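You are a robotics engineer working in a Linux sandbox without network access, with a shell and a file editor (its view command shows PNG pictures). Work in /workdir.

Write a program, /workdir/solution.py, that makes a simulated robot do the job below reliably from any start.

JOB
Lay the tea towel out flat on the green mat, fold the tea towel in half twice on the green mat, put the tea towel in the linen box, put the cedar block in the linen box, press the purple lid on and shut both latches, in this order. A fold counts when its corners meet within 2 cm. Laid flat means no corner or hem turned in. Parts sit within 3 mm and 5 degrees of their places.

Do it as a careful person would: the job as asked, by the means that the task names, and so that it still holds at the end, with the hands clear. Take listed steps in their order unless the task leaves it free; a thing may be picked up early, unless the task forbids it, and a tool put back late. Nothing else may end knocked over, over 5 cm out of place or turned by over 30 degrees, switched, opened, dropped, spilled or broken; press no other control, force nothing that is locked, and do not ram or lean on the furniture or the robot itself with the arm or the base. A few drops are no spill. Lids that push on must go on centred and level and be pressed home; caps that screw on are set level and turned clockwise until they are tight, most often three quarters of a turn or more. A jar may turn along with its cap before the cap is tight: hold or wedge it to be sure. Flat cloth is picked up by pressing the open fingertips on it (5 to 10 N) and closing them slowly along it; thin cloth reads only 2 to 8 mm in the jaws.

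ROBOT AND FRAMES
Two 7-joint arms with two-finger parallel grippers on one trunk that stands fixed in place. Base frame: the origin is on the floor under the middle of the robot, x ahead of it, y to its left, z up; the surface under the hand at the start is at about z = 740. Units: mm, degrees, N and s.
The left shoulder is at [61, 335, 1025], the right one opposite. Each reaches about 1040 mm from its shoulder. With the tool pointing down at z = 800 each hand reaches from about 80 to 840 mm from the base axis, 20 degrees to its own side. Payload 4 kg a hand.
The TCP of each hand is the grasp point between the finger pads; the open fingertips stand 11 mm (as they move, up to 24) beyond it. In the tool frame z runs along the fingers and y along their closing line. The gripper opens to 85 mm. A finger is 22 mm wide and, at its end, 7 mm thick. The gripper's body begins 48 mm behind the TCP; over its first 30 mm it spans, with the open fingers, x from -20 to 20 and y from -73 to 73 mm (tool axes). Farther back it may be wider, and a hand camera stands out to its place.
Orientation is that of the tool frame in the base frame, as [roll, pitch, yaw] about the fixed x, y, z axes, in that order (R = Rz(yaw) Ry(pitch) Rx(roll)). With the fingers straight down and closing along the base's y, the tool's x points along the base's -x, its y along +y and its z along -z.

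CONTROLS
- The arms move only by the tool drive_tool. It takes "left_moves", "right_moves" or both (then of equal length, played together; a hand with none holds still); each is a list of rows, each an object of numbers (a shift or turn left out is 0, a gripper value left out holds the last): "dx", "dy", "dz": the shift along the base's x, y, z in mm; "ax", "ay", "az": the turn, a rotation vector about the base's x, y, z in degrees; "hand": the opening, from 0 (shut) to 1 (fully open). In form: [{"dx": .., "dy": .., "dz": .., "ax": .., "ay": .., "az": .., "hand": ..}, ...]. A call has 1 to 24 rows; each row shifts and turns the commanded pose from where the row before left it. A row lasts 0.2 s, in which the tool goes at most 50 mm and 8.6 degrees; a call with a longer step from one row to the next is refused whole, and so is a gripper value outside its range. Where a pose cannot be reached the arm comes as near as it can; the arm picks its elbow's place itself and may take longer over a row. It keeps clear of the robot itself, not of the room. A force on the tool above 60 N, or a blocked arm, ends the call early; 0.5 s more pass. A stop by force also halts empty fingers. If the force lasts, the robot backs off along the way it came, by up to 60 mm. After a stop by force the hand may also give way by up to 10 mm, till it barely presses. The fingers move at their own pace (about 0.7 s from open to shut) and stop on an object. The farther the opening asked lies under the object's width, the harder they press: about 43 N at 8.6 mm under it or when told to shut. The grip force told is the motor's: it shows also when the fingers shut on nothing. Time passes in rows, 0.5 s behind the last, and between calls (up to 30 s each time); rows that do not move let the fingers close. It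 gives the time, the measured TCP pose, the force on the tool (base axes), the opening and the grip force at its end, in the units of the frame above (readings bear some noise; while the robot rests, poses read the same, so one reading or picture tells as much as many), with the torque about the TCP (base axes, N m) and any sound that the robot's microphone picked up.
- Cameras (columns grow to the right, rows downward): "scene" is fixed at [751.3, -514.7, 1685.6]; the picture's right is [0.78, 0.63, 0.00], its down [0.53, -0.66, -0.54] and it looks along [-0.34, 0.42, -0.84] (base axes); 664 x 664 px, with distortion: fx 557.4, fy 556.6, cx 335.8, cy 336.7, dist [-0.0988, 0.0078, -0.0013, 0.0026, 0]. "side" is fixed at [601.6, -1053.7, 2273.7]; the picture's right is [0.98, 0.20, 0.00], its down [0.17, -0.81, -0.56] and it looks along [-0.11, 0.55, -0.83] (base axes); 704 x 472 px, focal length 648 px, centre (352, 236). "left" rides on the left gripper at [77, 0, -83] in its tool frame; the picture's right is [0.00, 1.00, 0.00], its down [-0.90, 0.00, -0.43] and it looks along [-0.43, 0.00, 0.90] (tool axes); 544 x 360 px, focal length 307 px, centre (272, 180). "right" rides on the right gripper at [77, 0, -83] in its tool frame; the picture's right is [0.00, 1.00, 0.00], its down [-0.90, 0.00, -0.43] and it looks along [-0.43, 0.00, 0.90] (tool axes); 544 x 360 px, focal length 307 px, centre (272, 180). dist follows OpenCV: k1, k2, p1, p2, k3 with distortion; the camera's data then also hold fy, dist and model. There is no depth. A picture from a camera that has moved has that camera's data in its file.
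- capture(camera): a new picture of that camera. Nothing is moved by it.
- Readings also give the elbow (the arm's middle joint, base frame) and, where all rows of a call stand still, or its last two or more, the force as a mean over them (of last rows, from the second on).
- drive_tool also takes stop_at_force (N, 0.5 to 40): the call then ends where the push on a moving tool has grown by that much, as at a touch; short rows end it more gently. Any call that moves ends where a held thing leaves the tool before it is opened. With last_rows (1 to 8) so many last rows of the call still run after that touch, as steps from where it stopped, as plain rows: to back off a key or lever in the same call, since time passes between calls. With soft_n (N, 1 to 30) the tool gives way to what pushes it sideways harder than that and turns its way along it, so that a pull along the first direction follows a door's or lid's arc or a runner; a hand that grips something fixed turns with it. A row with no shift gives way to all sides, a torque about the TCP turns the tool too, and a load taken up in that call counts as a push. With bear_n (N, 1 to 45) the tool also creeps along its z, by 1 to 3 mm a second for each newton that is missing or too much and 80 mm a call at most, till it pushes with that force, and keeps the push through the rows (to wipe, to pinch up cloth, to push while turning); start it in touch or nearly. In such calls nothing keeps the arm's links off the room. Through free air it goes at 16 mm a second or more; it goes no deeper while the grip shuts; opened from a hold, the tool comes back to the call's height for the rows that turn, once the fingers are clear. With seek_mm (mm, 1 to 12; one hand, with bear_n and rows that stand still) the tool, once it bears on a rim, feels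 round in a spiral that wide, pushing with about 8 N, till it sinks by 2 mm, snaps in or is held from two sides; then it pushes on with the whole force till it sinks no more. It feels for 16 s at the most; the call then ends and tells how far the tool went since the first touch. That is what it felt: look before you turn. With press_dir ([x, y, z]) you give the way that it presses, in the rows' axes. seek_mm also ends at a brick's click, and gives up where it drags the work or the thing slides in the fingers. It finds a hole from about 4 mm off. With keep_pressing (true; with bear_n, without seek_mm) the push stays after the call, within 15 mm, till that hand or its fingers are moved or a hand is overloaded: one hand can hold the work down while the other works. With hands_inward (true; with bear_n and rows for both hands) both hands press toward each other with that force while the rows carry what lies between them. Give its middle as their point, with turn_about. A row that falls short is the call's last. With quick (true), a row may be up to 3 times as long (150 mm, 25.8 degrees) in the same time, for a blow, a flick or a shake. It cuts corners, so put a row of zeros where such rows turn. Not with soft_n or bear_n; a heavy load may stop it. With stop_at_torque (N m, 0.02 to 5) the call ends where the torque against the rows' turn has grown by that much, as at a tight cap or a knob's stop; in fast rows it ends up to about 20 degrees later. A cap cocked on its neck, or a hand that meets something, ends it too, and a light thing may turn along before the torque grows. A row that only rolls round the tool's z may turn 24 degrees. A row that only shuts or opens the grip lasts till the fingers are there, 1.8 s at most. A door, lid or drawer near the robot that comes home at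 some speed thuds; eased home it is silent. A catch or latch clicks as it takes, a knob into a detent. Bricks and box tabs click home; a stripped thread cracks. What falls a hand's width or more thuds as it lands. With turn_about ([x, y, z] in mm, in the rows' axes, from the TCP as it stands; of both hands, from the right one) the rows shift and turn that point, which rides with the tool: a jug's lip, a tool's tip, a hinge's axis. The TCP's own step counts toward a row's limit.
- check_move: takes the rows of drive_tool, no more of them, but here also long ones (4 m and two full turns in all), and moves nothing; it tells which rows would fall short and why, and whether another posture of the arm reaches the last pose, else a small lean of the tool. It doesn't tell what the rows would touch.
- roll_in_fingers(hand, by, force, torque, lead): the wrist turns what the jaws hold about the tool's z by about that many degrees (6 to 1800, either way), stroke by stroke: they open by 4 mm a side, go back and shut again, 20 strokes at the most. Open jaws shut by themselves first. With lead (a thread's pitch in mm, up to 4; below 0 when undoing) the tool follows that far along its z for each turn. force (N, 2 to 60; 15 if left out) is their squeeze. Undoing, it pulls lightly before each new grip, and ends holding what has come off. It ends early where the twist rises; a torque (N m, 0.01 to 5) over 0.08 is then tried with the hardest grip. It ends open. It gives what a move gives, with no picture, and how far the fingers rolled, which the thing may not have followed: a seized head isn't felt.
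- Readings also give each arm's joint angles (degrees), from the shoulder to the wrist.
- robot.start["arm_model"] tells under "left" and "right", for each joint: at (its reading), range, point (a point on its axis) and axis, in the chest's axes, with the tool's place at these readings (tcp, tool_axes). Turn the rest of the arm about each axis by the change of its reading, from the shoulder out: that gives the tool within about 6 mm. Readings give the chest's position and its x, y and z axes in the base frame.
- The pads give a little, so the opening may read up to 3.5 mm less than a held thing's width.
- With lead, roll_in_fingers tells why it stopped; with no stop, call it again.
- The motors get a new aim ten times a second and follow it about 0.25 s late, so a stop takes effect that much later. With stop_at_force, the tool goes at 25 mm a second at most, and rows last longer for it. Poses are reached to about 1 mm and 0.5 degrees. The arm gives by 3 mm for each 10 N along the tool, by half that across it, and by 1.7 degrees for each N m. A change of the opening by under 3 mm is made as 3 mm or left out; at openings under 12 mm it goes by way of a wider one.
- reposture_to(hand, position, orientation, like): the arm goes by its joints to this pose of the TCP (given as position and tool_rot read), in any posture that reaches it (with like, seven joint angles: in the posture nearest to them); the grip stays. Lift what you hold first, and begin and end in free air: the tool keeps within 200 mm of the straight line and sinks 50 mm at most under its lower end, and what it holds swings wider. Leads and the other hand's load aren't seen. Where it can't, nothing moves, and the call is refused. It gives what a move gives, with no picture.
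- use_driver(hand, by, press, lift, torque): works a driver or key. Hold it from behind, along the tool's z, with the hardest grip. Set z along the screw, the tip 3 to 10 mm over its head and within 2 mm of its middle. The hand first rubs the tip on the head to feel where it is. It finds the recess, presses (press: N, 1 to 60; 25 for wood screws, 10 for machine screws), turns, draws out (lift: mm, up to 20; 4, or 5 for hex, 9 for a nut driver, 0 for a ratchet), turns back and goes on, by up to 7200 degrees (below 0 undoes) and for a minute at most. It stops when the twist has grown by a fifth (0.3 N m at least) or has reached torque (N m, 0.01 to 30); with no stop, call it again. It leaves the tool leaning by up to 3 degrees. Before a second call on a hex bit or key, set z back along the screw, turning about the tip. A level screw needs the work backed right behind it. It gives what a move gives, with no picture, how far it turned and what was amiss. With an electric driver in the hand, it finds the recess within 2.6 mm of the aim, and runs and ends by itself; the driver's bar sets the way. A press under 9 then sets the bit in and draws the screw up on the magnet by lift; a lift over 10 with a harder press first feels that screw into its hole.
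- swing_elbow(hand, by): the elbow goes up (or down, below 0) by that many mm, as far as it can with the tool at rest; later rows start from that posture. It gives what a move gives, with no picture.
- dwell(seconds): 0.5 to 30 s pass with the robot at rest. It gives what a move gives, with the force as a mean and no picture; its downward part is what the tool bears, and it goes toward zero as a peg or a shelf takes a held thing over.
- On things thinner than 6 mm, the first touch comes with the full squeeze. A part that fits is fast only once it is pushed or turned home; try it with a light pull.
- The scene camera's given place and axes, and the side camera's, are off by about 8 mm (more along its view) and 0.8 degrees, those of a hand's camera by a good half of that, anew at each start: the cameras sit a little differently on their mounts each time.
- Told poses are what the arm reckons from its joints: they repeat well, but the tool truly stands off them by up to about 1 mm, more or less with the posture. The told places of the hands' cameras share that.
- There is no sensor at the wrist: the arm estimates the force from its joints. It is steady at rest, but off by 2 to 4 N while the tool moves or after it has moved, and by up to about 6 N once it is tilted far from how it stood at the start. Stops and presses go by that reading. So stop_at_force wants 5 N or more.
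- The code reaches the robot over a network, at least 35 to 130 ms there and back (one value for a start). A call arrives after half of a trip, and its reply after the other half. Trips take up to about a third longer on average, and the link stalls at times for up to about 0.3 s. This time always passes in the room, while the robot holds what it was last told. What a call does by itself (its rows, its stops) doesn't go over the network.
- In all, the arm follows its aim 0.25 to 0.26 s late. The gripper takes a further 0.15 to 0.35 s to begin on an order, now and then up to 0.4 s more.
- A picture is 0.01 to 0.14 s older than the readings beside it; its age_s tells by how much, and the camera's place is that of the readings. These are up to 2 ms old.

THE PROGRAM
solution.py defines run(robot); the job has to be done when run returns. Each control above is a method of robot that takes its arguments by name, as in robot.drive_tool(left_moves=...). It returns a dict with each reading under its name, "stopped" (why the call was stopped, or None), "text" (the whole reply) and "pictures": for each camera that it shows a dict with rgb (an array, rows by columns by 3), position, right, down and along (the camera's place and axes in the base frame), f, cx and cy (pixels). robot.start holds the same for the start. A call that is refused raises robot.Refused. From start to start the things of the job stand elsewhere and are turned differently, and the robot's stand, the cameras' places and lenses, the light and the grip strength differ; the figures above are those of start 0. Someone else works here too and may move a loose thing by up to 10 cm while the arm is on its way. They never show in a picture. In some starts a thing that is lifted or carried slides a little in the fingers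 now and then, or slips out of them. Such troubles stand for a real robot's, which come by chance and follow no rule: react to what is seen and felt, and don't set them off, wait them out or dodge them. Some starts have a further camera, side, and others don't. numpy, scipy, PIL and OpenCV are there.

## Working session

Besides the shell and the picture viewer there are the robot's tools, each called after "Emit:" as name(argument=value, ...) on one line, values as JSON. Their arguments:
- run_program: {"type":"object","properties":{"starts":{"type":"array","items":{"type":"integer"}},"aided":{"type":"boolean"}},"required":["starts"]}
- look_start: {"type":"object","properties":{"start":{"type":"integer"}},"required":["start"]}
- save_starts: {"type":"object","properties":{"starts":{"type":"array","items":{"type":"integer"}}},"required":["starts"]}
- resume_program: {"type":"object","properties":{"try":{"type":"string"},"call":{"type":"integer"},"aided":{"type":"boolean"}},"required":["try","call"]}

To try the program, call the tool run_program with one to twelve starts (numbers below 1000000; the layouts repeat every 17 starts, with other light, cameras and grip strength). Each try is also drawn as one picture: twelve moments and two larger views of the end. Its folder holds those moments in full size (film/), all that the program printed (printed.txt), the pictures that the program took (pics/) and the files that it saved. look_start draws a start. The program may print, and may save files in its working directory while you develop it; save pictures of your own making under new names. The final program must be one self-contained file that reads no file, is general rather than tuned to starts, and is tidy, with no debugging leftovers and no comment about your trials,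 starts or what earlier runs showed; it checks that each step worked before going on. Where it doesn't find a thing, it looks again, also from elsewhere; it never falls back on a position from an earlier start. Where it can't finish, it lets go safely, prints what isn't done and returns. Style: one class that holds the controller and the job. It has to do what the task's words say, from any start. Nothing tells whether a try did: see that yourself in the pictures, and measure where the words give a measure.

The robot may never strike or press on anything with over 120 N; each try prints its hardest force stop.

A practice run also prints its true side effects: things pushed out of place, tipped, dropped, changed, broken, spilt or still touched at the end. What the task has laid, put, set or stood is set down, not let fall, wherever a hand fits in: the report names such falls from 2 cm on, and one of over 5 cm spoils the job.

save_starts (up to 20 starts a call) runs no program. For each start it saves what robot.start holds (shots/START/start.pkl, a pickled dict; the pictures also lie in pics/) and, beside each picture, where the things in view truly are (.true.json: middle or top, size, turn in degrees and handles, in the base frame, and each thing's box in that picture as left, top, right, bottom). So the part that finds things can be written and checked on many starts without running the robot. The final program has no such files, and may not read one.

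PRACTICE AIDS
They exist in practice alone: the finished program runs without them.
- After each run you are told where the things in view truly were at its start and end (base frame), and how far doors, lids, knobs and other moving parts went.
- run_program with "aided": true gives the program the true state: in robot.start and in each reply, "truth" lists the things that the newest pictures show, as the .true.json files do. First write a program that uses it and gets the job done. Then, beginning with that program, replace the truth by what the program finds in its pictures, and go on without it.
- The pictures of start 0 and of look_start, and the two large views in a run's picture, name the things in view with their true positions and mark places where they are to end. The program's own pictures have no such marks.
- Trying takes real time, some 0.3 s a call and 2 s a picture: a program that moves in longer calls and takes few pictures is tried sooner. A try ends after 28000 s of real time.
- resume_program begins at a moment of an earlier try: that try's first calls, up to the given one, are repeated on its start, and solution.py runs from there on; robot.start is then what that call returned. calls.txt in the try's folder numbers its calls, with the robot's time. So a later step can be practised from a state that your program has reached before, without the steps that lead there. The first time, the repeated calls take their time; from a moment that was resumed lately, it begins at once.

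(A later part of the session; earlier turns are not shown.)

```bash
cd /workdir && wc -l src/*.py dev/devjob.py && cat mk.sh && cat src/00_head.py src/10_arms.py
```

```text
   95 src/00_head.py
  157 src/10_arms.py
  133 src/20_eyes.py
   79 src/30_mat.py
  116 src/40_towelsee.py
  213 src/50_cloth.py
  244 src/52_spread.py
  172 src/54_fold.py
  136 src/60_things.py
   71 src/70_pack.py
  188 src/75_lid.py
   35 src/80_job.py
   58 dev/devjob.py
 1697 total
#!/bin/sh
cd /workdir; cat src/[0-8]*.py dev/devjob.py dev/st.py dev/$1.py > solution.py; python3 -m py_compile solution.py; date
"""Spreads and folds a tea towel, packs it into the linen box with a cedar block and latches the lid.

A pose is an array [x, y, z, yaw, lean_x, lean_y]. With yaw 0 the fingers close along the base's y
and the hand camera looks ahead; the lean (degrees) tips the fingers from straight down toward x and y.
Pictures are judged by their tone: warmth (log R/B), greenness and log brightness, all against the table.
"""
import itertools
import math

import cv2
import numpy as np
from scipy import ndimage
from scipy.optimize import least_squares
from scipy.spatial.transform import Rotation

SIDE = {'left': 1, 'right': -1}
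TABLE_Z = 740.0
MAT_Z = TABLE_Z + 3
MAT_SIZE = (320.0, 450.0)
CAMERA_AT = np.array([77.0, 0.0, -83.0])
CAMERA_DIP = 25.5
UPPER_ARM, FOREARM, WRIST_TO_TCP = 420.8, 314.4, 309.5
TOWEL_SIZE, PINCH_WIDTH, SWEEP_WIDTH = np.array([392.0, 275.0]), 44.0, 48.0
BLOCK_SIZE, BOX_SIZE = (50.0, 30.0, 18.0), (282.0, 212.0)
LID_SIZE, LID_ROUNDING, HANDLE_SIZE, HANDLE_HEIGHT = (290.0, 220.0), 42.0, (124.0, 26.0), 13.5
RIM_Z, LID_HOME_Z, LATCH_Z = TABLE_Z + 70, TABLE_Z + 71, TABLE_Z + 45
LATCH_REACH, LATCH_SHUT = 181.0, 156.0


class Unfinished(Exception):
    """A step of the job could not be done."""


def unit(v):
    v = np.asarray(v, float)
    return v / (np.linalg.norm(v) + 1e-12)


def norm(v):
    return float(np.linalg.norm(v))


def heading(v):
    return math.degrees(math.atan2(v[1], v[0]))


def toward(degrees):
    return np.array([math.cos(math.radians(degrees)), math.sin(math.radians(degrees))])


def wrap(degrees, period=360.0):
    return (degrees + period / 2) % period - period / 2


def turn2(degrees):
    return np.column_stack([toward(degrees), toward(degrees + 90)])


def tool_axes(yaw, lean):
    tip = Rotation.from_rotvec([lean[1], -lean[0], 0], degrees=True)
    return (tip * Rotation.from_euler('z', yaw, degrees=True)).as_matrix() @ np.diag([-1.0, 1.0, -1.0])


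def other(hand):
    return 'right' if hand == 'left' else 'left'


def finger_length(width):
    """How far the fingertips stand beyond the TCP at an opening."""
    return float(np.interp(width, (0, 20, 36, 44, 60, 85), (24.1, 23.9, 22.8, 21.8, 19, 11)))


def shifted(pose, dx=0.0, dy=0.0, dz=0.0):
    return pose + [dx, dy, dz, 0, 0, 0]


class Job:
    """The controller of both arms, the eyes, and the steps of the job."""

    def __init__(self, robot):
        self.robot = robot
        self.now = robot.start
        self.shoulder = {hand: np.add(robot.start['arm_model'][hand]['point'][1], robot.start['chest position'])
                         for hand in SIDE}
        self.white = {}
        self.mount_error = {}
        self.mat = None
        self.mat_size = np.array(MAT_SIZE)
        self.places = {}
        self.first_pictures = []
        self.last_picture = None

    def say(self, *words):
        print(*words)

    # ---------------------------------------------------------------- arms

    def pose(self, hand):
        """The measured pose, with the yaw counted as the wrist is wound."""
        place = np.array(self.now[hand + '_position'], float)
        axes = Rotation.from_euler('xyz', self.now[hand + '_tool_rot'], degrees=True).as_matrix()
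        lean = unit(axes[:2, 2]) * math.degrees(math.acos(min(1.0, -axes[2, 2])))
        yaw = -heading(tool_axes(0, lean).T @ axes[:, 0])
        wound = self.bearing(hand, place) + SIDE[hand] * (180 - self.now[hand + '_joint angles'][6])
        return np.r_[place, wound + wrap(yaw - wound), lean]

    def opening(self, hand):
        return self.now[hand + '_gripper_width']

    def force(self, hand):
        return np.array(self.now[hand + '_ft_force'], float)

    def bearing(self, hand, place):
        return heading(np.asarray(place)[:2] - self.shoulder[hand][:2])

    def winding(self, hand, place, yaw):
        """How far the wrist stands from the middle of its range at this yaw."""
        return wrap(yaw - self.bearing(hand, place) - SIDE[hand] * 175)

    def reaches(self, hand, place, lean):
        fingers = tool_axes(0, lean)[:, 2]
        span = np.asarray(place) - WRIST_TO_TCP * fingers - self.shoulder[hand]
        length = norm(span)
        if not 258 < length < 718:
            return False
        rise = math.atan2(span[2], norm(span[:2])) - math.acos(
            (length ** 2 + FOREARM ** 2 - UPPER_ARM ** 2) / (2 * length * FOREARM))
        forearm = np.r_[unit(span[:2]) * math.cos(rise), math.sin(rise)]
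        return forearm @ fingers > math.cos(math.radians(110))

    def least_lean(self, hand, place, way=None, most=60, base=0.0):
        """The lean nearest to `base`, along `way` from it, with which the hand reaches the place, or None."""
        way = toward(self.bearing(hand, place)) if way is None else way
        for degrees in sorted(range(-most, most + 1, 2), key=abs):
            if self.reaches(hand, place, base + way * degrees):
                return base + way * degrees
        return None

    def aim(self, hand, place, yaw, lean=None):
        """A pose at the place; without a lean it leans as little as the arm's reach allows."""
        if lean is None:
            lean = self.least_lean(hand, place)
        if lean is None:
            raise Unfinished('a place is out of reach')
        return np.r_[place, self.bearing(hand, place) + SIDE[hand] * 175 + self.winding(hand, place, yaw), lean]

    def drive(self, rows, **options):
        """Plays rows, given by hand; tells whether nothing stopped them."""
        self.now = self.robot.drive_tool(**{hand + '_moves': part for hand, part in rows.items()}, **options)
        return not self.now['stopped']

    def move(self, ways, opening=None, step=45.0, settle=0, **options):
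        """Moves hands together through their poses; tells whether they all arrived."""
        ways = {hand: np.atleast_2d(np.array(way, float)) for hand, way in ways.items()}
        paths = {hand: [self.pose(hand)] for hand in ways}
        for leg in range(max(map(len, ways.values()))):
            change = {hand: way[min(leg, len(way) - 1)] - paths[hand][-1] for hand, way in ways.items()}
            count = max(math.ceil(max(norm(c[:3]) / step, norm(c[3:]) / 8, 0.01)) for c in change.values())
            for hand, path in paths.items():
                path += [path[-1] + change[hand] * (k + 1) / count for k in range(count)]
        for path in paths.values():
            path += [path[-1]] * settle
        for first in range(0, len(path) - 1, 24):
            parts = {hand: path[first:first + 25] for hand, path in paths.items()}
            rows = {hand: [self.row(a, b) for a, b in zip(part, part[1:])] for hand, part in parts.items()}
            for hand in rows:
                width = opening.get(hand) if isinstance(opening, dict) else opening
                if width is not None:
                    rows[hand][0]['hand'] = min(1.0, width / 85)
            if not (self.drive(rows, **options) and all(self.is_at(hand, part[-1]) for hand, part in parts.items())):
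                return False
        return True

    def is_at(self, hand, pose):
        error = self.pose(hand) - pose
        return norm(error[:3]) < 10 and norm(error[3:]) < 5

    @staticmethod
    def row(a, b):
        turn = Rotation.from_matrix(tool_axes(b[3], b[4:]) @ tool_axes(a[3], a[4:]).T).as_rotvec(degrees=True)
        return dict(zip(('dx', 'dy', 'dz', 'ax', 'ay', 'az'), map(float, (*(b - a)[:3], *turn))))

    def travel(self, ways, **options):
        """Moves through free air; a hand that falls short is sent on once more."""
        if self.move(ways, **options):
            return True
        ends = {hand: np.atleast_2d(way)[-1] for hand, way in ways.items()}
        return all([self.move({hand: end}) for hand, end in ends.items()])

    def lift(self, hands, height, **options):
        return self.move({hand: shifted(self.pose(hand), dz=height) for hand in hands}, **options)

    def grip(self, hands, width):
        self.drive({hand: [{'hand': min(1.0, width / 85)}] for hand in hands})

    def rest_pose(self, hand):
        """A pose out at the side that leaves room for the other arm."""
        return self.aim(hand, [430, SIDE[hand] * 600, TABLE_Z + 250], SIDE[hand] * 200)

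    def above(self, hand, pose, height):
        """A pose over the given one, drawn toward the middle of the arm's reach as far as that asks."""
        over = shifted(pose, dz=height)
        way = toward(self.bearing(hand, pose)) * (-10 if norm(pose[:2] - self.shoulder[hand][:2]) > 400 else 10)
        for _ in range(15):
            if not self.reaches(hand, over[:3], over[4:]):
                over[:2] += way
        return over

    def level(self, hand):
        """The pose that the hand has, lifted to a height at which it clears all that is on the table."""
        pose = self.pose(hand)
        return self.above(hand, pose, max(0.0, TABLE_Z + 150 - pose[2]))

    def send(self, poses, loaded=False, **options):
        """Takes hands to poses over all that is on the table."""
        for _ in range(2):
            for hand, pose in poses.items():
                if self.leans_back(hand) and not loaded:
                    self.unwind(hand, self.aim(hand, [450, SIDE[hand] * 335, TABLE_Z + 230], pose[3]))
            arrived = self.travel({hand: [self.level(hand), pose] for hand, pose in poses.items()}, **options)
            poses = {hand: pose for hand, pose in poses.items() if self.leans_back(hand) and (not arrived or pose[2] < TABLE_Z + 180)}
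            if loaded or not poses:
                break
        return arrived

    def leans_back(self, hand):
        """Whether the upper arm has swung behind the shoulder, from where the hand cannot get down to the table."""
        return self.now[hand + '_joint angles'][1] < -25

    def go(self, poses, **options):
        """Sends hands to poses; a hand without a pose makes room."""
        return self.send({hand: poses.get(hand, self.rest_pose(hand)) for hand in SIDE}, **options)

    def at_tip(self, hand, tip, yaw, lean, width):
        """The pose that puts the point between the fingertips at `tip`."""
        return self.aim(hand, np.asarray(tip, float) - finger_length(width) * tool_axes(yaw, lean)[:, 2], yaw, lean)

    def nearer_hand(self, place):
        return 'left' if place[1] > -60 else 'right'

    def unwind(self, hand, pose):
        """Takes the arm to a pose in its working posture: elbow up and ahead, the wrist wound as the yaw says."""
        self.travel({hand: self.above(hand, self.pose(hand), max(0.0, pose[2] - self.pose(hand)[2]))})
        turn = Rotation.from_matrix(tool_axes(pose[3], pose[4:])).as_euler('xyz', degrees=True)
        like = [-SIDE[hand] * self.bearing(hand, pose), 25, 0, 100, 0, 70, 5 - SIDE[hand] * self.winding(hand, pose, pose[3])]
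        self.say('unwind', hand, self.now[hand + '_joint angles'], like)
        try:
            self.now = self.robot.reposture_to(hand=hand, position=pose[:3].tolist(), orientation=turn.tolist(), like=like)
        except self.robot.Refused:
            self.say('refused')
            self.travel({hand: pose})
        self.say('unwound', self.now[hand + '_joint angles'])
```

```bash
cd /workdir && cat src/75_lid.py src/80_job.py
```

```text
    # ---------------------------------------------------------------- the lid

    def find_lid(self):
        for _ in range(3):
            near = self.find('lid', self.see_lid, 450, 90)
            hand = self.nearer_hand(near)
            lid = self.fit_lid([self.look_at(hand, near[:2] + [x, 0], 450, SIDE[hand] * 90) for x in (-60, 70)], near)
            self.say('lid', lid)
            if lid is not None:
                lid[4:] *= norm(lid[4:]) > 3
                return lid
        raise Unfinished('it does not show how the lid lies')

    def lid_grip(self, hand, lid):
        """The pose of a hand that holds the lid by its handle."""
        yaw = lid[3] + 180 * (abs(self.winding(hand, lid, lid[3])) > 90)
        return self.backed(self.aim(hand, lid[:3], yaw, lid[4:]), finger_length(HANDLE_SIZE[1]) - 3.5)

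    def can_hold_lid(self, hand, lid):
        pose = self.lid_grip(hand, lid)
        return all(self.reaches(hand, self.backed(pose, distance)[:3], pose[4:]) for distance in (0, 100))

    def take_lid(self, hand, lid):
        """Grips the lid's handle after a last look from close by; tells whether it is between the fingers."""
        for _ in range(3):
            self.go({hand: self.backed(self.lid_grip(hand, lid), 100)}, opening={hand: 36})
            seen = self.see_handle(self.shoot(hand), lid)
            self.say('handle', seen, lid)
            if seen is None:
                return False
            moved, lid = norm(seen[:2] - lid[:2]), seen
            if moved < 4:
                break
        pose = self.lid_grip(hand, lid)
        self.move({hand: self.backed(pose, 14)}, step=25)
        self.move({hand: self.backed(pose, -25)}, step=3, stop_at_force=5)
        self.grip([hand], 0)
        self.trace('gripped', [hand])
        return self.holds_lid(hand)

    def holds_lid(self, hand):
        return abs(self.opening(hand) - HANDLE_SIZE[1]) < 5

    def lid_slide(self, hand):
        """How far the held lid sits off the fingers' middle, along the tool's x axis."""
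        pose, plane = self.pose(hand), self.grid((60, 0), (32, 30), 0.5)
        points = pose[:3] + np.insert(plane, 2, 20, axis=2) @ tool_axes(pose[3], pose[4:]).T
        green = cv2.GaussianBlur(self.sample(self.shoot(hand), points[..., :2], points[..., 2])[0][..., 1], (0, 0), 1)
        for blob in self.blobs(green < np.percentile(green, [8, 75]).mean(), 9)[:1]:
            return np.percentile(plane[blob][:, 0], 99) - HANDLE_SIZE[0] / 2
        return 0.0

    def carry_lid(self, hand, goal):
        """Sets the gripped lid down at the goal, a level pose of the lid, allowing for any slide in the fingers.
        Where it stays up on a rim, it is tried a little to each side."""
        start, pose = self.pose(hand), self.lid_grip(hand, goal)
        height = max(start[2] + 18 + 100 * math.sin(math.radians(norm(start[4:]))), pose[2] + 26)
        self.lift([hand], 12, step=6)
        self.move({hand: [np.r_[start[:2], height, start[3:]], np.r_[pose[:2], height, pose[3:]], shifted(pose, dz=22)]}, step=25)
        for offset in ((0, 0), (-3, 0), (3, 0), (0, -3), (0, 3), (-5.5, 0), (5.5, 0)):
            if not self.holds_lid(hand):
                break
            there = shifted(pose, *(toward(pose[3]) * self.lid_slide(hand) + turn2(goal[3]) @ offset))
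            self.move({hand: shifted(there, dz=20)})
            self.move({hand: shifted(there, dz=-8)}, step=2, stop_at_force=8)
            self.say('lid down', offset, self.pose(hand)[2] - pose[2])
            if self.pose(hand)[2] < pose[2] + 4.5 or goal[2] < RIM_Z - 10 or offset == (5.5, 0):
                break
            self.move({hand: shifted(there, dz=20)}, step=8)
        self.grip([hand], 42)
        self.lift([hand], 60)

    def measure_box(self):
        """The box's place as the mean of two opposite views, whose errors cancel."""
        for _ in range(3):
            box = self.find_box()
            hand = self.nearer_hand(box)
            views = [self.see_box(self.look_at(hand, box, 310, SIDE[hand] * yaw), box) for yaw in (90, 270)]
            if all(view is not None for view in views) and norm(views[0][:2] - views[1][:2]) < 6:
                return views[0] + np.r_[views[1][:2] - views[0][:2], wrap(views[1][2] - views[0][2], 180)] / 2
        return box

    def press_lid(self, hand, lid):
        """Presses on the middle of the lid; tells whether that then lies as low as it does when it is home."""
        pose = self.at_tip(hand, lid[:3], self.lid_grip(hand, lid)[3], (0, 0), 0)
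        self.go({hand: shifted(pose, dz=60)}, opening={hand: 0})
        self.move({hand: shifted(pose, dz=10)})
        self.drive({hand: [{}] * 12}, bear_n=32, press_dir=[0, 0, -1])
        self.trace('press', [hand])
        height = self.pose(hand)[2] - finger_length(0)
        self.lift([hand], 80)
        return height < LID_HOME_Z + 5.5

    def put_lid_on(self):
        """Brings the lid on to the box and presses it home. A lid that lies where the hand at the box cannot take it
        level goes on to the mat first."""
        box = self.places['box']
        hand = self.nearer_hand(box)
        for _ in range(16):
            lid = self.find_lid()
            level = norm(lid[4:]) < 3
            on_box = level and lid[2] > RIM_Z - 10 and norm(lid[:2] - box[:2]) < 12
            if on_box and self.press_lid(hand, lid):
                self.places['lid'] = lid[[0, 1, 3]]
                return
            if on_box or level and lid[2] < TABLE_Z + 30 and self.can_hold_lid(hand, lid):
                box = self.measure_box()
                carrier, goal = hand, np.r_[box[:2], LID_HOME_Z, box[2], 0, 0]
            else:
                carrier = hand if self.can_hold_lid(hand, lid) else other(hand)
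                goal = np.r_[self.on_mat(-10, 10, HANDLE_HEIGHT), self.mat[2], 0, 0]
            if self.take_lid(carrier, lid):
                self.carry_lid(carrier, goal)
                self.places['lid'] = goal[[0, 1, 3]]
            else:
                self.grip([carrier], 42)
        raise Unfinished('the lid is not on the box')

    # ---------------------------------------------------------------- the latches

    def latch_way(self, hand, place, out):
        """Poses along which the side of the shut fingers comes down beside a latch, lifts it by its tip and swings it
        over the lid."""
        arc = [(190, 130), (190, 19), (178, 19), (178, 34), (176, 45), (171, 54), (164, 61), (157, 65), (151, 66)]
        across = toward(wrap(heading(out), 180) - SIDE[hand] * 90)
        for slope in sorted(range(-45, 46, 3), key=lambda slope: abs(slope - 7)):
            way = [self.at_tip(hand, np.r_[place + out * (reach + 11), TABLE_Z + z], wrap(heading(out), 180) + 180, across * slope, 0)
                   for reach, z in arc]
            if all(self.reaches(hand, pose[:3], pose[4:]) for pose in way):
                return way
        raise Unfinished('a latch is out of reach')

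    def see_latch(self, picture, lid, out):
        """How far a latch stands out from the lid's middle, and where along it the fingers have the most room."""
        plane, turn = self.grid((185, 0), (55, 66)), turn2(heading(out))
        tone, _ = self.sample(picture, lid[:2] + plane @ turn.T, LID_HOME_Z + 5)
        reach = max((plane[blob][:, 0].max() for blob in self.blobs(self.shows('purple', tone))[:1]), default=0)
        tone, _ = self.sample(picture, lid[:2] + plane @ turn.T, TABLE_Z + 32)
        clutter = plane[(tone[..., 0] > 0.4) & (plane[..., 0] > 175) & (plane[..., 0] < 222)][:, 1]
        aside = min((0, -18, 18, -33, 33), key=lambda aside: np.sum(np.abs(clutter - aside) < 32) // 40)
        return reach, lid[:2] + turn @ [0, aside]

    def hold_box(self, hand, lid):
        """Leaves a hand pressing on the lid, so that the light box stays in its place; tells whether it does."""
        tip = np.r_[lid[:2] + turn2(wrap(lid[3], 180)) @ [35, SIDE[hand] * 52], LID_HOME_Z - 3]
        lean = self.least_lean(hand, tip + [0, 0, 90])
        if lean is None:
            raise Unfinished('the box is out of reach')
        pose = self.at_tip(hand, tip, self.bearing(hand, tip) + SIDE[hand] * 315, lean, 0)
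        self.go({hand: shifted(pose, dz=60)}, opening=0)
        self.move({hand: shifted(pose, dz=10)})
        self.drive({hand: [{}] * 10}, bear_n=26, press_dir=[0, 0, -1], keep_pressing=True)
        return abs(self.pose(hand)[2] - pose[2]) < 9

    def shut_latch(self, hand, place, out):
        way, inward = self.latch_way(hand, place, out), [*map(float, -out), 0.0]
        self.travel({hand: [self.level(hand), shifted(way[0], dz=50), shifted(way[1], dz=75)]})
        if self.move({hand: way[1]}, step=5, stop_at_force=8):
            self.move({hand: way[2]}, step=3, stop_at_force=6)
            self.drive({hand: [{}] * 4}, bear_n=6, press_dir=inward)
            rise = [self.row(a, a + (b - a) / 4) for a, b in zip(way[2:], way[3:]) for _ in range(4)]
            self.drive({hand: rise}, bear_n=6, press_dir=inward)
            self.trace('risen', [hand])
            self.drive({hand: [{}] * 6}, bear_n=14, press_dir=inward)
            self.trace('pushed', [hand])
            self.move({hand: shifted(self.pose(hand), *(out * 15), 5)})
        self.travel({hand: self.level(hand)})

    def shut_latches(self):
        lid = np.insert(self.places['lid'], 2, LID_HOME_Z)
        hand = self.nearer_hand(lid)
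        for _ in range(6):
            picture = self.look_at(hand, lid, 380, SIDE[hand] * 90)
            seen = self.see_handle(picture, np.r_[lid[:2], LID_HOME_Z, lid[3], 0, 0])
            if seen is None:
                lid = self.find_lid()
                continue
            lid = seen
            latches = [(*self.see_latch(picture, lid, out), out) for out in (toward(lid[3]), -toward(lid[3]))]
            self.say('latches', latches[0][0], latches[1][0], latches[0][1] - lid[:2]); self.tl()
            latches = [latch for latch in latches if latch[0] > LATCH_SHUT]
            if not latches:
                return
            if self.hold_box(other(hand), lid):
                for _, place, out in latches:
                    self.shut_latch(hand, place, out)
            self.lift([other(hand)], 60)
        raise Unfinished('the latches are not both shut')

    # ---------------------------------------------------------------- the whole job

    def get_ready(self):
        self.find_mat()
        self.calibrate()
        self.find_box()

    def stand_back(self):
        """Sets down whatever the hands hold, and takes them away."""
        for hand in SIDE:
            if self.opening(hand) > 0.6 and self.now[hand + '_gripper_force'] > 2:
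                self.let_go(hand, self.opening(hand) + 25)
        self.go({})

    def work(self):
        """Does the steps in their order; one that fails is begun anew, twice at the most."""
        steps = [('find the mat and the box', self.get_ready),
                 ('lay the tea towel flat, fold it twice and put it in the box', self.pack_towel),
                 ('put the cedar block in the box', self.pack_block),
                 ('press the lid on', self.put_lid_on),
                 ('shut both latches', self.shut_latches)]
        failures = 0
        while steps and failures < 3:
            try:
                steps[0][1]()
                self.say('STEP done', steps[0][0][:14])
                steps, failures = steps[1:], 0
            except (Unfinished, self.robot.Refused) as trouble:
                print('Trouble:', trouble)
                self.say('STEP trouble', trouble)
                failures += 1
                self.stand_back()
        self.stand_back()
        print('Not done: ' + '; '.join(words for words, _ in steps) if steps else 'The job is done.')
```

```bash
cd /workdir && cat src/50_cloth.py src/54_fold.py
```

```text
    # ---------------------------------------------------------------- handling cloth

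    def plan_pinch(self, hand, xy, closing, swing=0.0, slants=(0, 15, -15, 30, -30)):
        """The pose at which the open fingertips stand round xy and close along the heading `closing`, with room in
        the wrist to turn on by `swing`, or None. It leans only across that line, so that both fingers touch."""
        if self.beside_box_wall(xy):
            return None
        z = (MAT_Z if self.over_mat(xy) else TABLE_Z) + 2
        plans = []
        for slant, quarter in itertools.product(slants, (90, -90)):
            yaw = closing + slant + quarter
            wound = max(abs(self.winding(hand, xy, yaw) + turn) for turn in (0, swing))
            lean = self.least_lean(hand, np.r_[xy, z + 30], toward(yaw), 24)
            if lean is not None and wound < 160:
                tip = np.r_[xy + unit(lean) * min(6, norm(lean)), z + 0.19 * norm(lean)]
                plans.append((abs(slant) + norm(lean) + 0.05 * wound, self.at_tip(hand, tip, yaw, lean, PINCH_WIDTH)))
        return min(plans, key=lambda plan: plan[0])[1] if plans else None

    def beside_box_wall(self, xy):
        """Whether a hand that comes down there would push the box."""
        box = self.places['box']
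        return abs(np.max(np.abs((xy - box[:2]) @ turn2(box[2])) - np.array(BOX_SIZE) / 2)) < 48

    def plan_corner(self, hand, corner, goal):
        """The pose that pinches a corner, closing along its long edge, and the yaw with which the hand
        then has that edge run along the heading `goal`; None if the hand can't do that."""
        swing = wrap(goal - heading(corner['long']))
        pose = self.plan_pinch(hand, corner['place'] + corner['long'] * 27 + corner['short'] * 12, heading(corner['long']), swing)
        return None if pose is None else (pose, pose[3] + swing)

    def plan_tip(self, hand, tip, goal):
        """The same for a bunched tip, taken between the fingers; `goal` is the heading for the way into the cloth."""
        swing = wrap(goal - heading(tip['inward']))
        pose = self.plan_pinch(hand, tip['place'] + tip['inward'] * 24, heading(tip['inward']) + 90, swing)
        return None if pose is None else (pose, pose[3] + swing)

    def hover(self, poses):
        """Takes the hands, opened for a pinch, over their poses."""
        self.send({hand: self.above(hand, pose, 105) for hand, pose in poses.items()}, opening=PINCH_WIDTH)

    def corners_below(self, hand, place, half):
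        return self.see_corners(self.shoot(hand), place, (half, half), MAT_Z + 2 * self.over_mat(place))

    @staticmethod
    def same_corner(corner, found, within):
        """The one of the corners found that lies like the given one, or None."""
        return next((new for new in found if norm(new['place'] - corner['place']) < within
                     and min(new['long'] @ corner['long'], new['short'] @ corner['short']) > 0.7), None)

    def corner_again(self, hand, corner, within):
        """The same corner as the hovering hand sees it now, or else as it was seen before."""
        return self.same_corner(corner, self.corners_below(hand, corner['place'], within + 60), within) or corner

    def press(self, hands, force, rows=7):
        self.drive({hand: [{}] * rows for hand in hands}, bear_n=force, press_dir=[0, 0, -1])

    def shut(self, hands):
        """Waits till the shutting fingers squeeze."""
        for _ in range(5):
            if min(self.now[hand + '_gripper_force'] for hand in hands) < 15:
                self.drive({hand: [{'hand': 0}] for hand in hands})

    def pinch(self, poses):
        """Presses the open fingertips on the cloth, shuts them slowly along it and lifts them a little;
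        tells whether all hands hold it."""
        self.move({hand: shifted(pose, dz=6) for hand, pose in poses.items()}, opening=PINCH_WIDTH, step=25)
        self.press(poses, 7)
        widths = [*np.arange(PINCH_WIDTH, 12, -6), 0]
        rows = [{'dx': 0.3 * (-1) ** k, 'dz': finger_length(b) - finger_length(a), 'hand': float(b / 85)}
                for k, (a, b) in enumerate(zip(widths, widths[1:]))]
        self.drive({hand: rows + [{}] * 3 for hand in poses})
        self.shut(poses)
        self.trace('pinched', poses)
        self.lift(poses, 15, step=8)
        self.trace('lifted', poses)
        return all(map(self.holds_cloth, poses))

    def pinch_firmly(self, poses, inward):
        """Pinches; a hand that comes up empty tries again, farther along its way into the cloth."""
        for depth in (0, 7, 14):
            if self.pinch({hand: shifted(pose, *inward[hand] * depth) for hand, pose in poses.items()}):
                return True
            poses = {hand: pose for hand, pose in poses.items() if not self.holds_cloth(hand)}
            self.lift(poses, 10)
            self.grip(poses, PINCH_WIDTH)
        return False

    def plan_sweep(self, hand, edge, inward, rise, stance):
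        """Poses, each with its opening, in which the inner finger rests on the cloth, `rise` higher than the outer
        one, while that slides over the mat and gathers the edge with all its layers. The hand has about the yaw
        of `stance`, and that part of its lean which lies along the edge."""
        yaw = stance[0] + wrap(heading(inward) + 90 - stance[0], 180)
        along = toward(yaw)
        across = self.least_lean(hand, np.r_[edge + inward * 15, MAT_Z + 24], along, 24, along * (along @ stance[1:]))
        if across is None:
            raise Unfinished("the towel's edge is out of reach")
        way = []
        for opening in (*np.arange(SWEEP_WIDTH, 12, -6), 0):
            tip = np.r_[edge + inward * (SWEEP_WIDTH - 4 - max(opening, 6) / 2), MAT_Z + 3 + rise / 2 + 0.19 * norm(across)]
            lean = across + inward * math.degrees(math.asin(rise / (max(opening, 14) + 7)))
            way.append((self.at_tip(hand, tip, yaw, lean, opening), opening))
        return way

    def sweep(self, ways):
        """Moves hands and fingers through such ways."""
        self.drive({hand: [dict(self.row(a, b), hand=float(opening / 85)) for (a, _), (b, opening) in zip(way, way[1:])] + [{}] * 3
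                    for hand, way in ways.items()})
        for hand, way in ways.items():
            if abs(self.opening(hand) - way[-1][1]) > 13:
                self.grip([hand], way[-1][1])

    def gather_edge(self, edges, inward, rise):
        """Sweeps up the edge over which the hands hover, and lifts it. A hand that sees a layer stay on the mat
        sets its part back and sweeps again. Tells whether all layers came."""
        todo = list(edges)
        for depth in (0, 6, 3):
            ways = {hand: self.plan_sweep(hand, edges[hand] + inward[hand] * depth, inward[hand], rise, self.pose(hand)[3:])
                    for hand in todo}
            self.move({hand: shifted(way[0][0], dz=15) for hand, way in ways.items()}, step=25, opening=SWEEP_WIDTH)
            self.move({hand: shifted(way[0][0], dz=-3) for hand, way in ways.items()}, step=6)
            self.press(ways, 9, 5)
            self.sweep(ways)
            self.trace('swept', ways)
            self.move({hand: [shifted(way[-1][0], *inward[hand] * on, z) for on, z in ((10, 28), (32, 58))]
                       for hand, way in ways.items()}, step=14)
            todo = [hand for hand in todo if not self.holds_cloth(hand) or rise > 1 and self.layer_left(hand, edges[hand], inward[hand])]
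            if not todo:
                return True
            self.say('LAYER LEFT', todo, [self.opening(hand) for hand in todo])
            self.move({hand: [shifted(ways[hand][-1][0], *inward[hand] * on, z) for on, z in ((10, 28), (0, 3))] for hand in todo}, step=14)
            self.sweep({hand: ways[hand][::-1] for hand in todo})
        return False

    def layer_left(self, hand, edge, inward):
        """Whether cloth still lies where the lifted edge was."""
        xy = edge + self.grid((28, 0), (20, 10)) @ turn2(heading(inward)).T
        tone, seen = self.sample(self.shoot(hand), xy, MAT_Z + 5)
        self.say('covered', hand, 100 * np.mean(seen & ~self.shows('mat', tone)), 100 * seen.mean())
        return np.mean(seen & ~self.shows('mat', tone)) > 0.3

    def unroll_hem(self, outward, length):
        """Lets go of a hem that lies rolled on top. The fingers open ahead only, and the rear one strokes the roll outward."""
        self.grip(SIDE, 13)
        steps = [(5, 22), (5, 30)] + [((length - 10) / 4, 30)] * 4
        self.drive({hand: [{'dx': float(outward[0] * on), 'dy': float(outward[1] * on), 'dz': -0.5, 'hand': width / 85}
                           for on, width in steps] for hand in SIDE})
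        self.peek('sprung')
        self.move({hand: self.above(hand, self.pose(hand), 110) for hand in SIDE}, step=25)

    def holds_cloth(self, hand):
        return 0.6 < self.opening(hand) < 24 and self.now[hand + '_gripper_force'] > 2

    def span(self):
        return norm(self.pose('left')[:2] - self.pose('right')[:2])

    def draw_taut(self, longest):
        """Moves the hands apart till the cloth between them pulls, and returns their span."""
        way = unit(self.pose('left')[:2] - self.pose('right')[:2]) * max(1.0, longest - self.span()) / 2
        self.move({hand: shifted(self.pose(hand), *(side * way)) for hand, side in SIDE.items()}, step=4, stop_at_force=4)
        self.trace('taut')
        return self.span()

    def holding(self, hand, tip, yaw, lean=0.0):
        """The pose that has the shut fingertips at `tip`, with the wrist wound to that yaw, and as near to
        that lean as the arm's reach allows."""
        lean = self.least_lean(hand, np.add(tip, [0, 0, finger_length(0)]), base=lean)
        if lean is None:
            raise Unfinished('a place is out of reach')
        return np.r_[tip - finger_length(0) * tool_axes(yaw, lean)[:, 2], yaw, lean]

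    def stations(self, yaws, line, course, origin, splay=None):
        """The poses of hands that carry cloth along a course. A station is x, y, z from the origin (an x, y and
        heading); the left fingertips stand off it by half of `line`, the right ones by as much the other way.
        With `splay`, the wrists lean apart by so many degrees."""
        line = turn2(origin[2]) @ line
        return {hand: [self.holding(hand, np.r_[origin[:2] + turn2(origin[2]) @ [x, y] + SIDE[hand] * line / 2, MAT_Z + z],
                                    yaw, -SIDE[hand] * unit(line) * splay[hand] if splay else 0.0)
                       for x, y, z in course] for hand, yaw in yaws.items()}

    def follow(self, ways, step):
        """Carries cloth through poses; hands that fall short go on from where they are. Tells whether they came
        to the end with the cloth."""
        for _ in range(4):
            arrived = self.move(ways, step=step)
            if arrived or not all(map(self.holds_cloth, ways)):
                break
            hand, way = next(iter(ways.items()))
            place = self.pose(hand)[:3]
            detours = [norm(place - a[:3]) + norm(place - b[:3]) - norm(a[:3] - b[:3]) for a, b in zip(way, way[1:])]
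            ahead = int(np.argmin(detours)) + 1 if detours and min(detours) < 15 else 0
            ways = {hand: way[ahead:] for hand, way in ways.items()}
        return arrived and all(map(self.holds_cloth, ways))

    def carry(self, yaws, line, course, step=35):
        """Carries cloth along a course over the mat."""
        return self.follow(self.stations(yaws, line, course, self.mat), step)

    def release(self, hands, width=24):
        self.grip(hands, width)
        self.move({hand: self.above(hand, self.pose(hand), 90) for hand in hands}, step=25)

    def put_down(self):
        """Sets down on the mat whatever cloth the hands hold, and takes them away."""
        hands = [hand for hand in SIDE if self.holds_cloth(hand)]
        self.say('put down', hands)
        if len(hands) == 1 and self.pose(hands[0])[2] > MAT_Z + 70:
            hand, side = hands[0], SIDE[hands[0]]
            self.send({other(hand): self.rest_pose(other(hand))})
            self.carry({hand: self.pose(hand)[3]}, (0, 0), [(0, -side * 60, self.pose(hand)[2] - MAT_Z - 24), (0, side * 150, 25)])
        elif hands:
            self.travel({hand: shifted(self.pose(hand), dz=min(0.0, MAT_Z + 50 - self.pose(hand)[2])) for hand in hands})
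        self.release(hands or list(SIDE), PINCH_WIDTH)

    # ---------------------------------------------------------------- folding the towel

    def look_close(self, hand):
        """The towel as a hovering hand sees it."""
        return self.see_towel(self.shoot(hand), self.mat[:2], (200, 250))

    def upright(self, hand, xy, z, yaw):
        """The pose that has the fingertips, opened for a pinch, round xy and z over the mat."""
        return self.at_tip(hand, np.r_[xy, MAT_Z + z], yaw, (0, 0), PINCH_WIDTH)

    def leave_crease(self, way):
        """Lets go of a crease that lies on the mat, so that it stays at the towel's edge."""
        self.grip(SIDE, 22)
        self.move({hand: [shifted(self.pose(hand), *way * 6, 10), shifted(self.pose(hand), *way * 15, 70)] for hand in SIDE}, step=15)

    def fold_ends(self, frame):
        """The first fold: the hands lift the towel by the middles of its long edges, and drape it down again
        with its ends together. Tells whether they held it to the end."""
        edges = dict(left=frame['places'][[1, 2]].mean(0), right=frame['places'][[0, 3]].mean(0))
        angle = heading(edges['left'] - edges['right'])

        def grips():
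            return {hand: self.upright(hand, edge - SIDE[hand] * 13 * toward(angle), 2, angle + 180) for hand, edge in edges.items()}

        for hand, pose in grips().items():
            self.hover({hand: pose})
        for hand, side in SIDE.items():
            towel = self.look_close(hand)
            if towel is None:
                return False
            edge = self.cloth_ends(towel, *self.middle_line(towel, edges[hand], angle))[int(side > 0)]
            self.say('edge middle', hand, edges[hand], edge)
            if norm(edge - edges[hand]) > 12:
                return False
            edges[hand] = edge
        angle = heading(edges['left'] - edges['right'])
        yaws = {hand: side * 180 + self.mat[2] for hand, side in SIDE.items()}
        if not (self.pinch(grips()) and self.carry(yaws, (self.span(), 0), [(0, 20, 60), (0, 50, 190), (0, 195, 210)], step=30)):
            return False
        line = (self.draw_taut(275) - 4, 0)
        self.peek('drape1')
        if not self.carry(yaws, line, [(0, 160, 185), (0, 95, 158), (0, 20, 112), (0, -65, 45), (0, -100, 8)], step=25):
            return False
        self.leave_crease(toward(self.mat[2] - 90))
        self.send({'right': self.rest_pose('right')})
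        return True

    def take_side(self, towel, turn, rise, insets, stances):
        """Takes the folded towel by the side that faces `turn` degrees from straight ahead, each hand at its inset
        from an end of that side. Returns the place on it midway between the hands, with the heading that it faces;
        None if they don't hold it."""
        middle, angle, _ = self.rectangle(towel['outline'])
        angle = self.mat[2] + turn + wrap(angle - self.mat[2], 90)
        out, along = toward(angle), toward(angle + 90)
        reach, length = (np.max((towel['outline'] - middle) @ axis) - 2 for axis in (out, along))
        edges = {hand: middle + out * reach + side * along * (length - insets[hand]) for hand, side in SIDE.items()}
        self.hover({hand: self.plan_sweep(hand, edge, -out, rise, stances[hand])[0][0] for hand, edge in edges.items()})
        for hand, side in SIDE.items():
            close = self.look_close(hand)
            if close is None:
                return None
            end = self.cloth_ends(close, edges[hand] - out * 25, heading(side * along))[1]
            edge = self.cloth_ends(close, end - side * along * insets[hand], angle)[1]
            self.say('side', hand, edges[hand], edge)
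            if norm(edge - edges[hand]) > 14:
                return None
            edges[hand] = edge
        if not self.gather_edge(edges, dict.fromkeys(SIDE, -out), rise):
            return None
        return np.r_[np.mean(list(edges.values()), 0), angle]

    def fold_sides(self, towel):
        """The second fold: the hands turn the far side over on to the near one. Tells whether they held it to the end."""
        origin = self.take_side(towel, 0, 2, dict(left=12, right=35), dict.fromkeys(SIDE, (90, 0, 0)))
        if origin is None:
            return False
        origin[:2] -= toward(origin[2]) * (self.rectangle(towel['outline'])[2][0] / 2 - 2)
        course = [(35, 0, 76), (0, 0, 80), (-55, 0, 60), (-85, 0, 28), (-95, 0, 12)]
        if not self.follow(self.stations({hand: self.pose(hand)[3] for hand in SIDE}, (0, self.span()), course, origin), 14):
            return False
        self.iron_hem(-toward(origin[2]))
        return True

    def iron_hem(self, outward):
        """Lets go of a hem of two layers that has been turned over, so that it springs open, and strokes it flat."""
        tips = {hand: self.fingertips(hand) for hand in SIDE}
        self.grip(SIDE, 72)
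        self.lift(SIDE, 45, step=20)
        self.peek('sprung')
        ways = {hand: [self.holding(hand, np.r_[tip + outward * on, MAT_Z + z], self.pose(hand)[3])
                       for on, z in ((-8, 47), (-8, 8), (20, 8), (48, 7))] for hand, tip in tips.items()}
        self.move({hand: way[0] for hand, way in ways.items()}, opening=0, settle=3)
        self.move({hand: way[1:] for hand, way in ways.items()}, step=9)
        self.move({hand: self.above(hand, self.pose(hand), 110) for hand in SIDE}, step=30)

    def fingertips(self, hand):
        """The x and y of the shut fingertips."""
        return self.backed(self.pose(hand), -finger_length(0))[:2]

    def lift_into_box(self, towel, box):
        """Takes the folded towel by its first crease, from which all layers hang, and draws it down on to the box's
        floor, so that the loose edges trail. Tells whether the hands held it to the end."""
        splay, drop = dict(left=22, right=6), 162
        start = self.take_side(towel, -90, 3.5, dict(left=21, right=21),
                               {hand: (side * 180, -side * splay[hand], 0) for hand, side in SIDE.items()})
        if start is None:
            return False
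        line = (0, norm(self.fingertips('left') - self.fingertips('right')))

        def stations(origin, course):
            yaws = {hand: side * 180 + 90 + origin[2] for hand, side in SIDE.items()}
            return self.stations(yaws, line, course, origin, splay)

        over = start - np.r_[toward(start[2]) * 125, 0]
        end = box + np.r_[turn2(box[2]) @ [-165, 0], 0]
        swing = [stations(over + (end - over) * share, [(0, 18 * share, drop + 95)]) for share in np.linspace(0, 1, 6)]
        if not self.follow(stations(start, [(-110, 0, 130), (-125, 0, drop + 95)]), 25):
            return False
        self.peek('up'); self.trace('up')
        if not self.follow({hand: [ways[hand][0] for ways in swing] for hand in SIDE}, 28):
            return False
        self.peek('over'); self.trace('over')
        if not self.follow(stations(end, [(0, 18, 205), (55, 18, 188), (105, 16, 158), (145, 13, 105), (175, 10, 60), (200, 8, 30), (236, 6, 20)]), 16):
            return False
        self.trace('in'); self.peek('in')
        self.grip(SIDE, 22)
        self.move(stations(end, [(236, 6, 120)]), step=20)
        return True

    def lies_folded(self, towel, size):
        """Whether the towel lies on the mat as a clean rectangle, its size that of the fold with the bulge of its edges."""
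        if towel is None:
            return False
        seen = self.rectangle(towel['outline'])[2]
        self.say('CHECK', seen, 100 * towel['area'] / np.prod(seen))
        return np.all(np.abs(seen - 7 - size) < 9) and towel['area'] > 0.955 * np.prod(seen) and self.over_mat(towel['outline'], -3).all()

    def lies_in_box(self, box):
        """Whether the towel's stripes show as one straight band on the floor of the box."""
        xy = self.grid(box[:2], (200, 170))
        tone, seen = self.sample(self.look_at('right', box, 330, -90), xy, TABLE_Z + 12)
        stripes = xy[ndimage.binary_opening(self.shows('stripe', tone) & seen, np.ones((3, 3)))]
        inside = stripes[np.all(np.abs((stripes - box[:2]) @ turn2(box[2])) < (125, 95), axis=1)]
        self.say('CHECK stripes', len(stripes), len(inside), len(inside) and self.rectangle(inside)[2])
        return len(inside) > 2000 and np.all(np.abs(self.rectangle(inside)[2] - (148, 48)) < 28)

    def pack_towel(self):
        """Lays the towel flat, folds it twice and puts it in the box. After each step it goes on from what it sees:
        a towel that no longer lies folded is laid flat anew."""
        towel, folds = None, 0
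        for _ in range(20):
            if folds == 2 and self.lies_folded(towel, TOWEL_SIZE / 2):
                box = self.find_box()
                held = self.lift_into_box(towel, box)
                self.say('STEP IN', held)
                if held and self.lies_in_box(self.find_box()):
                    self.res(3)
                    return
            elif folds and self.lies_folded(towel, (TOWEL_SIZE[1], TOWEL_SIZE[0] / 2)):
                held = self.fold_sides(towel)
                self.say('STEP F2', held)
                folds = 1 + held
            else:
                held = self.fold_ends(self.spread_towel(towel))
                self.say('STEP F1', held)
                folds = int(held)
            if not held:
                self.put_down()
            towel = self.look_at_mat()
            self.res(folds)
        raise Unfinished('the tea towel is not folded and in the box')
```

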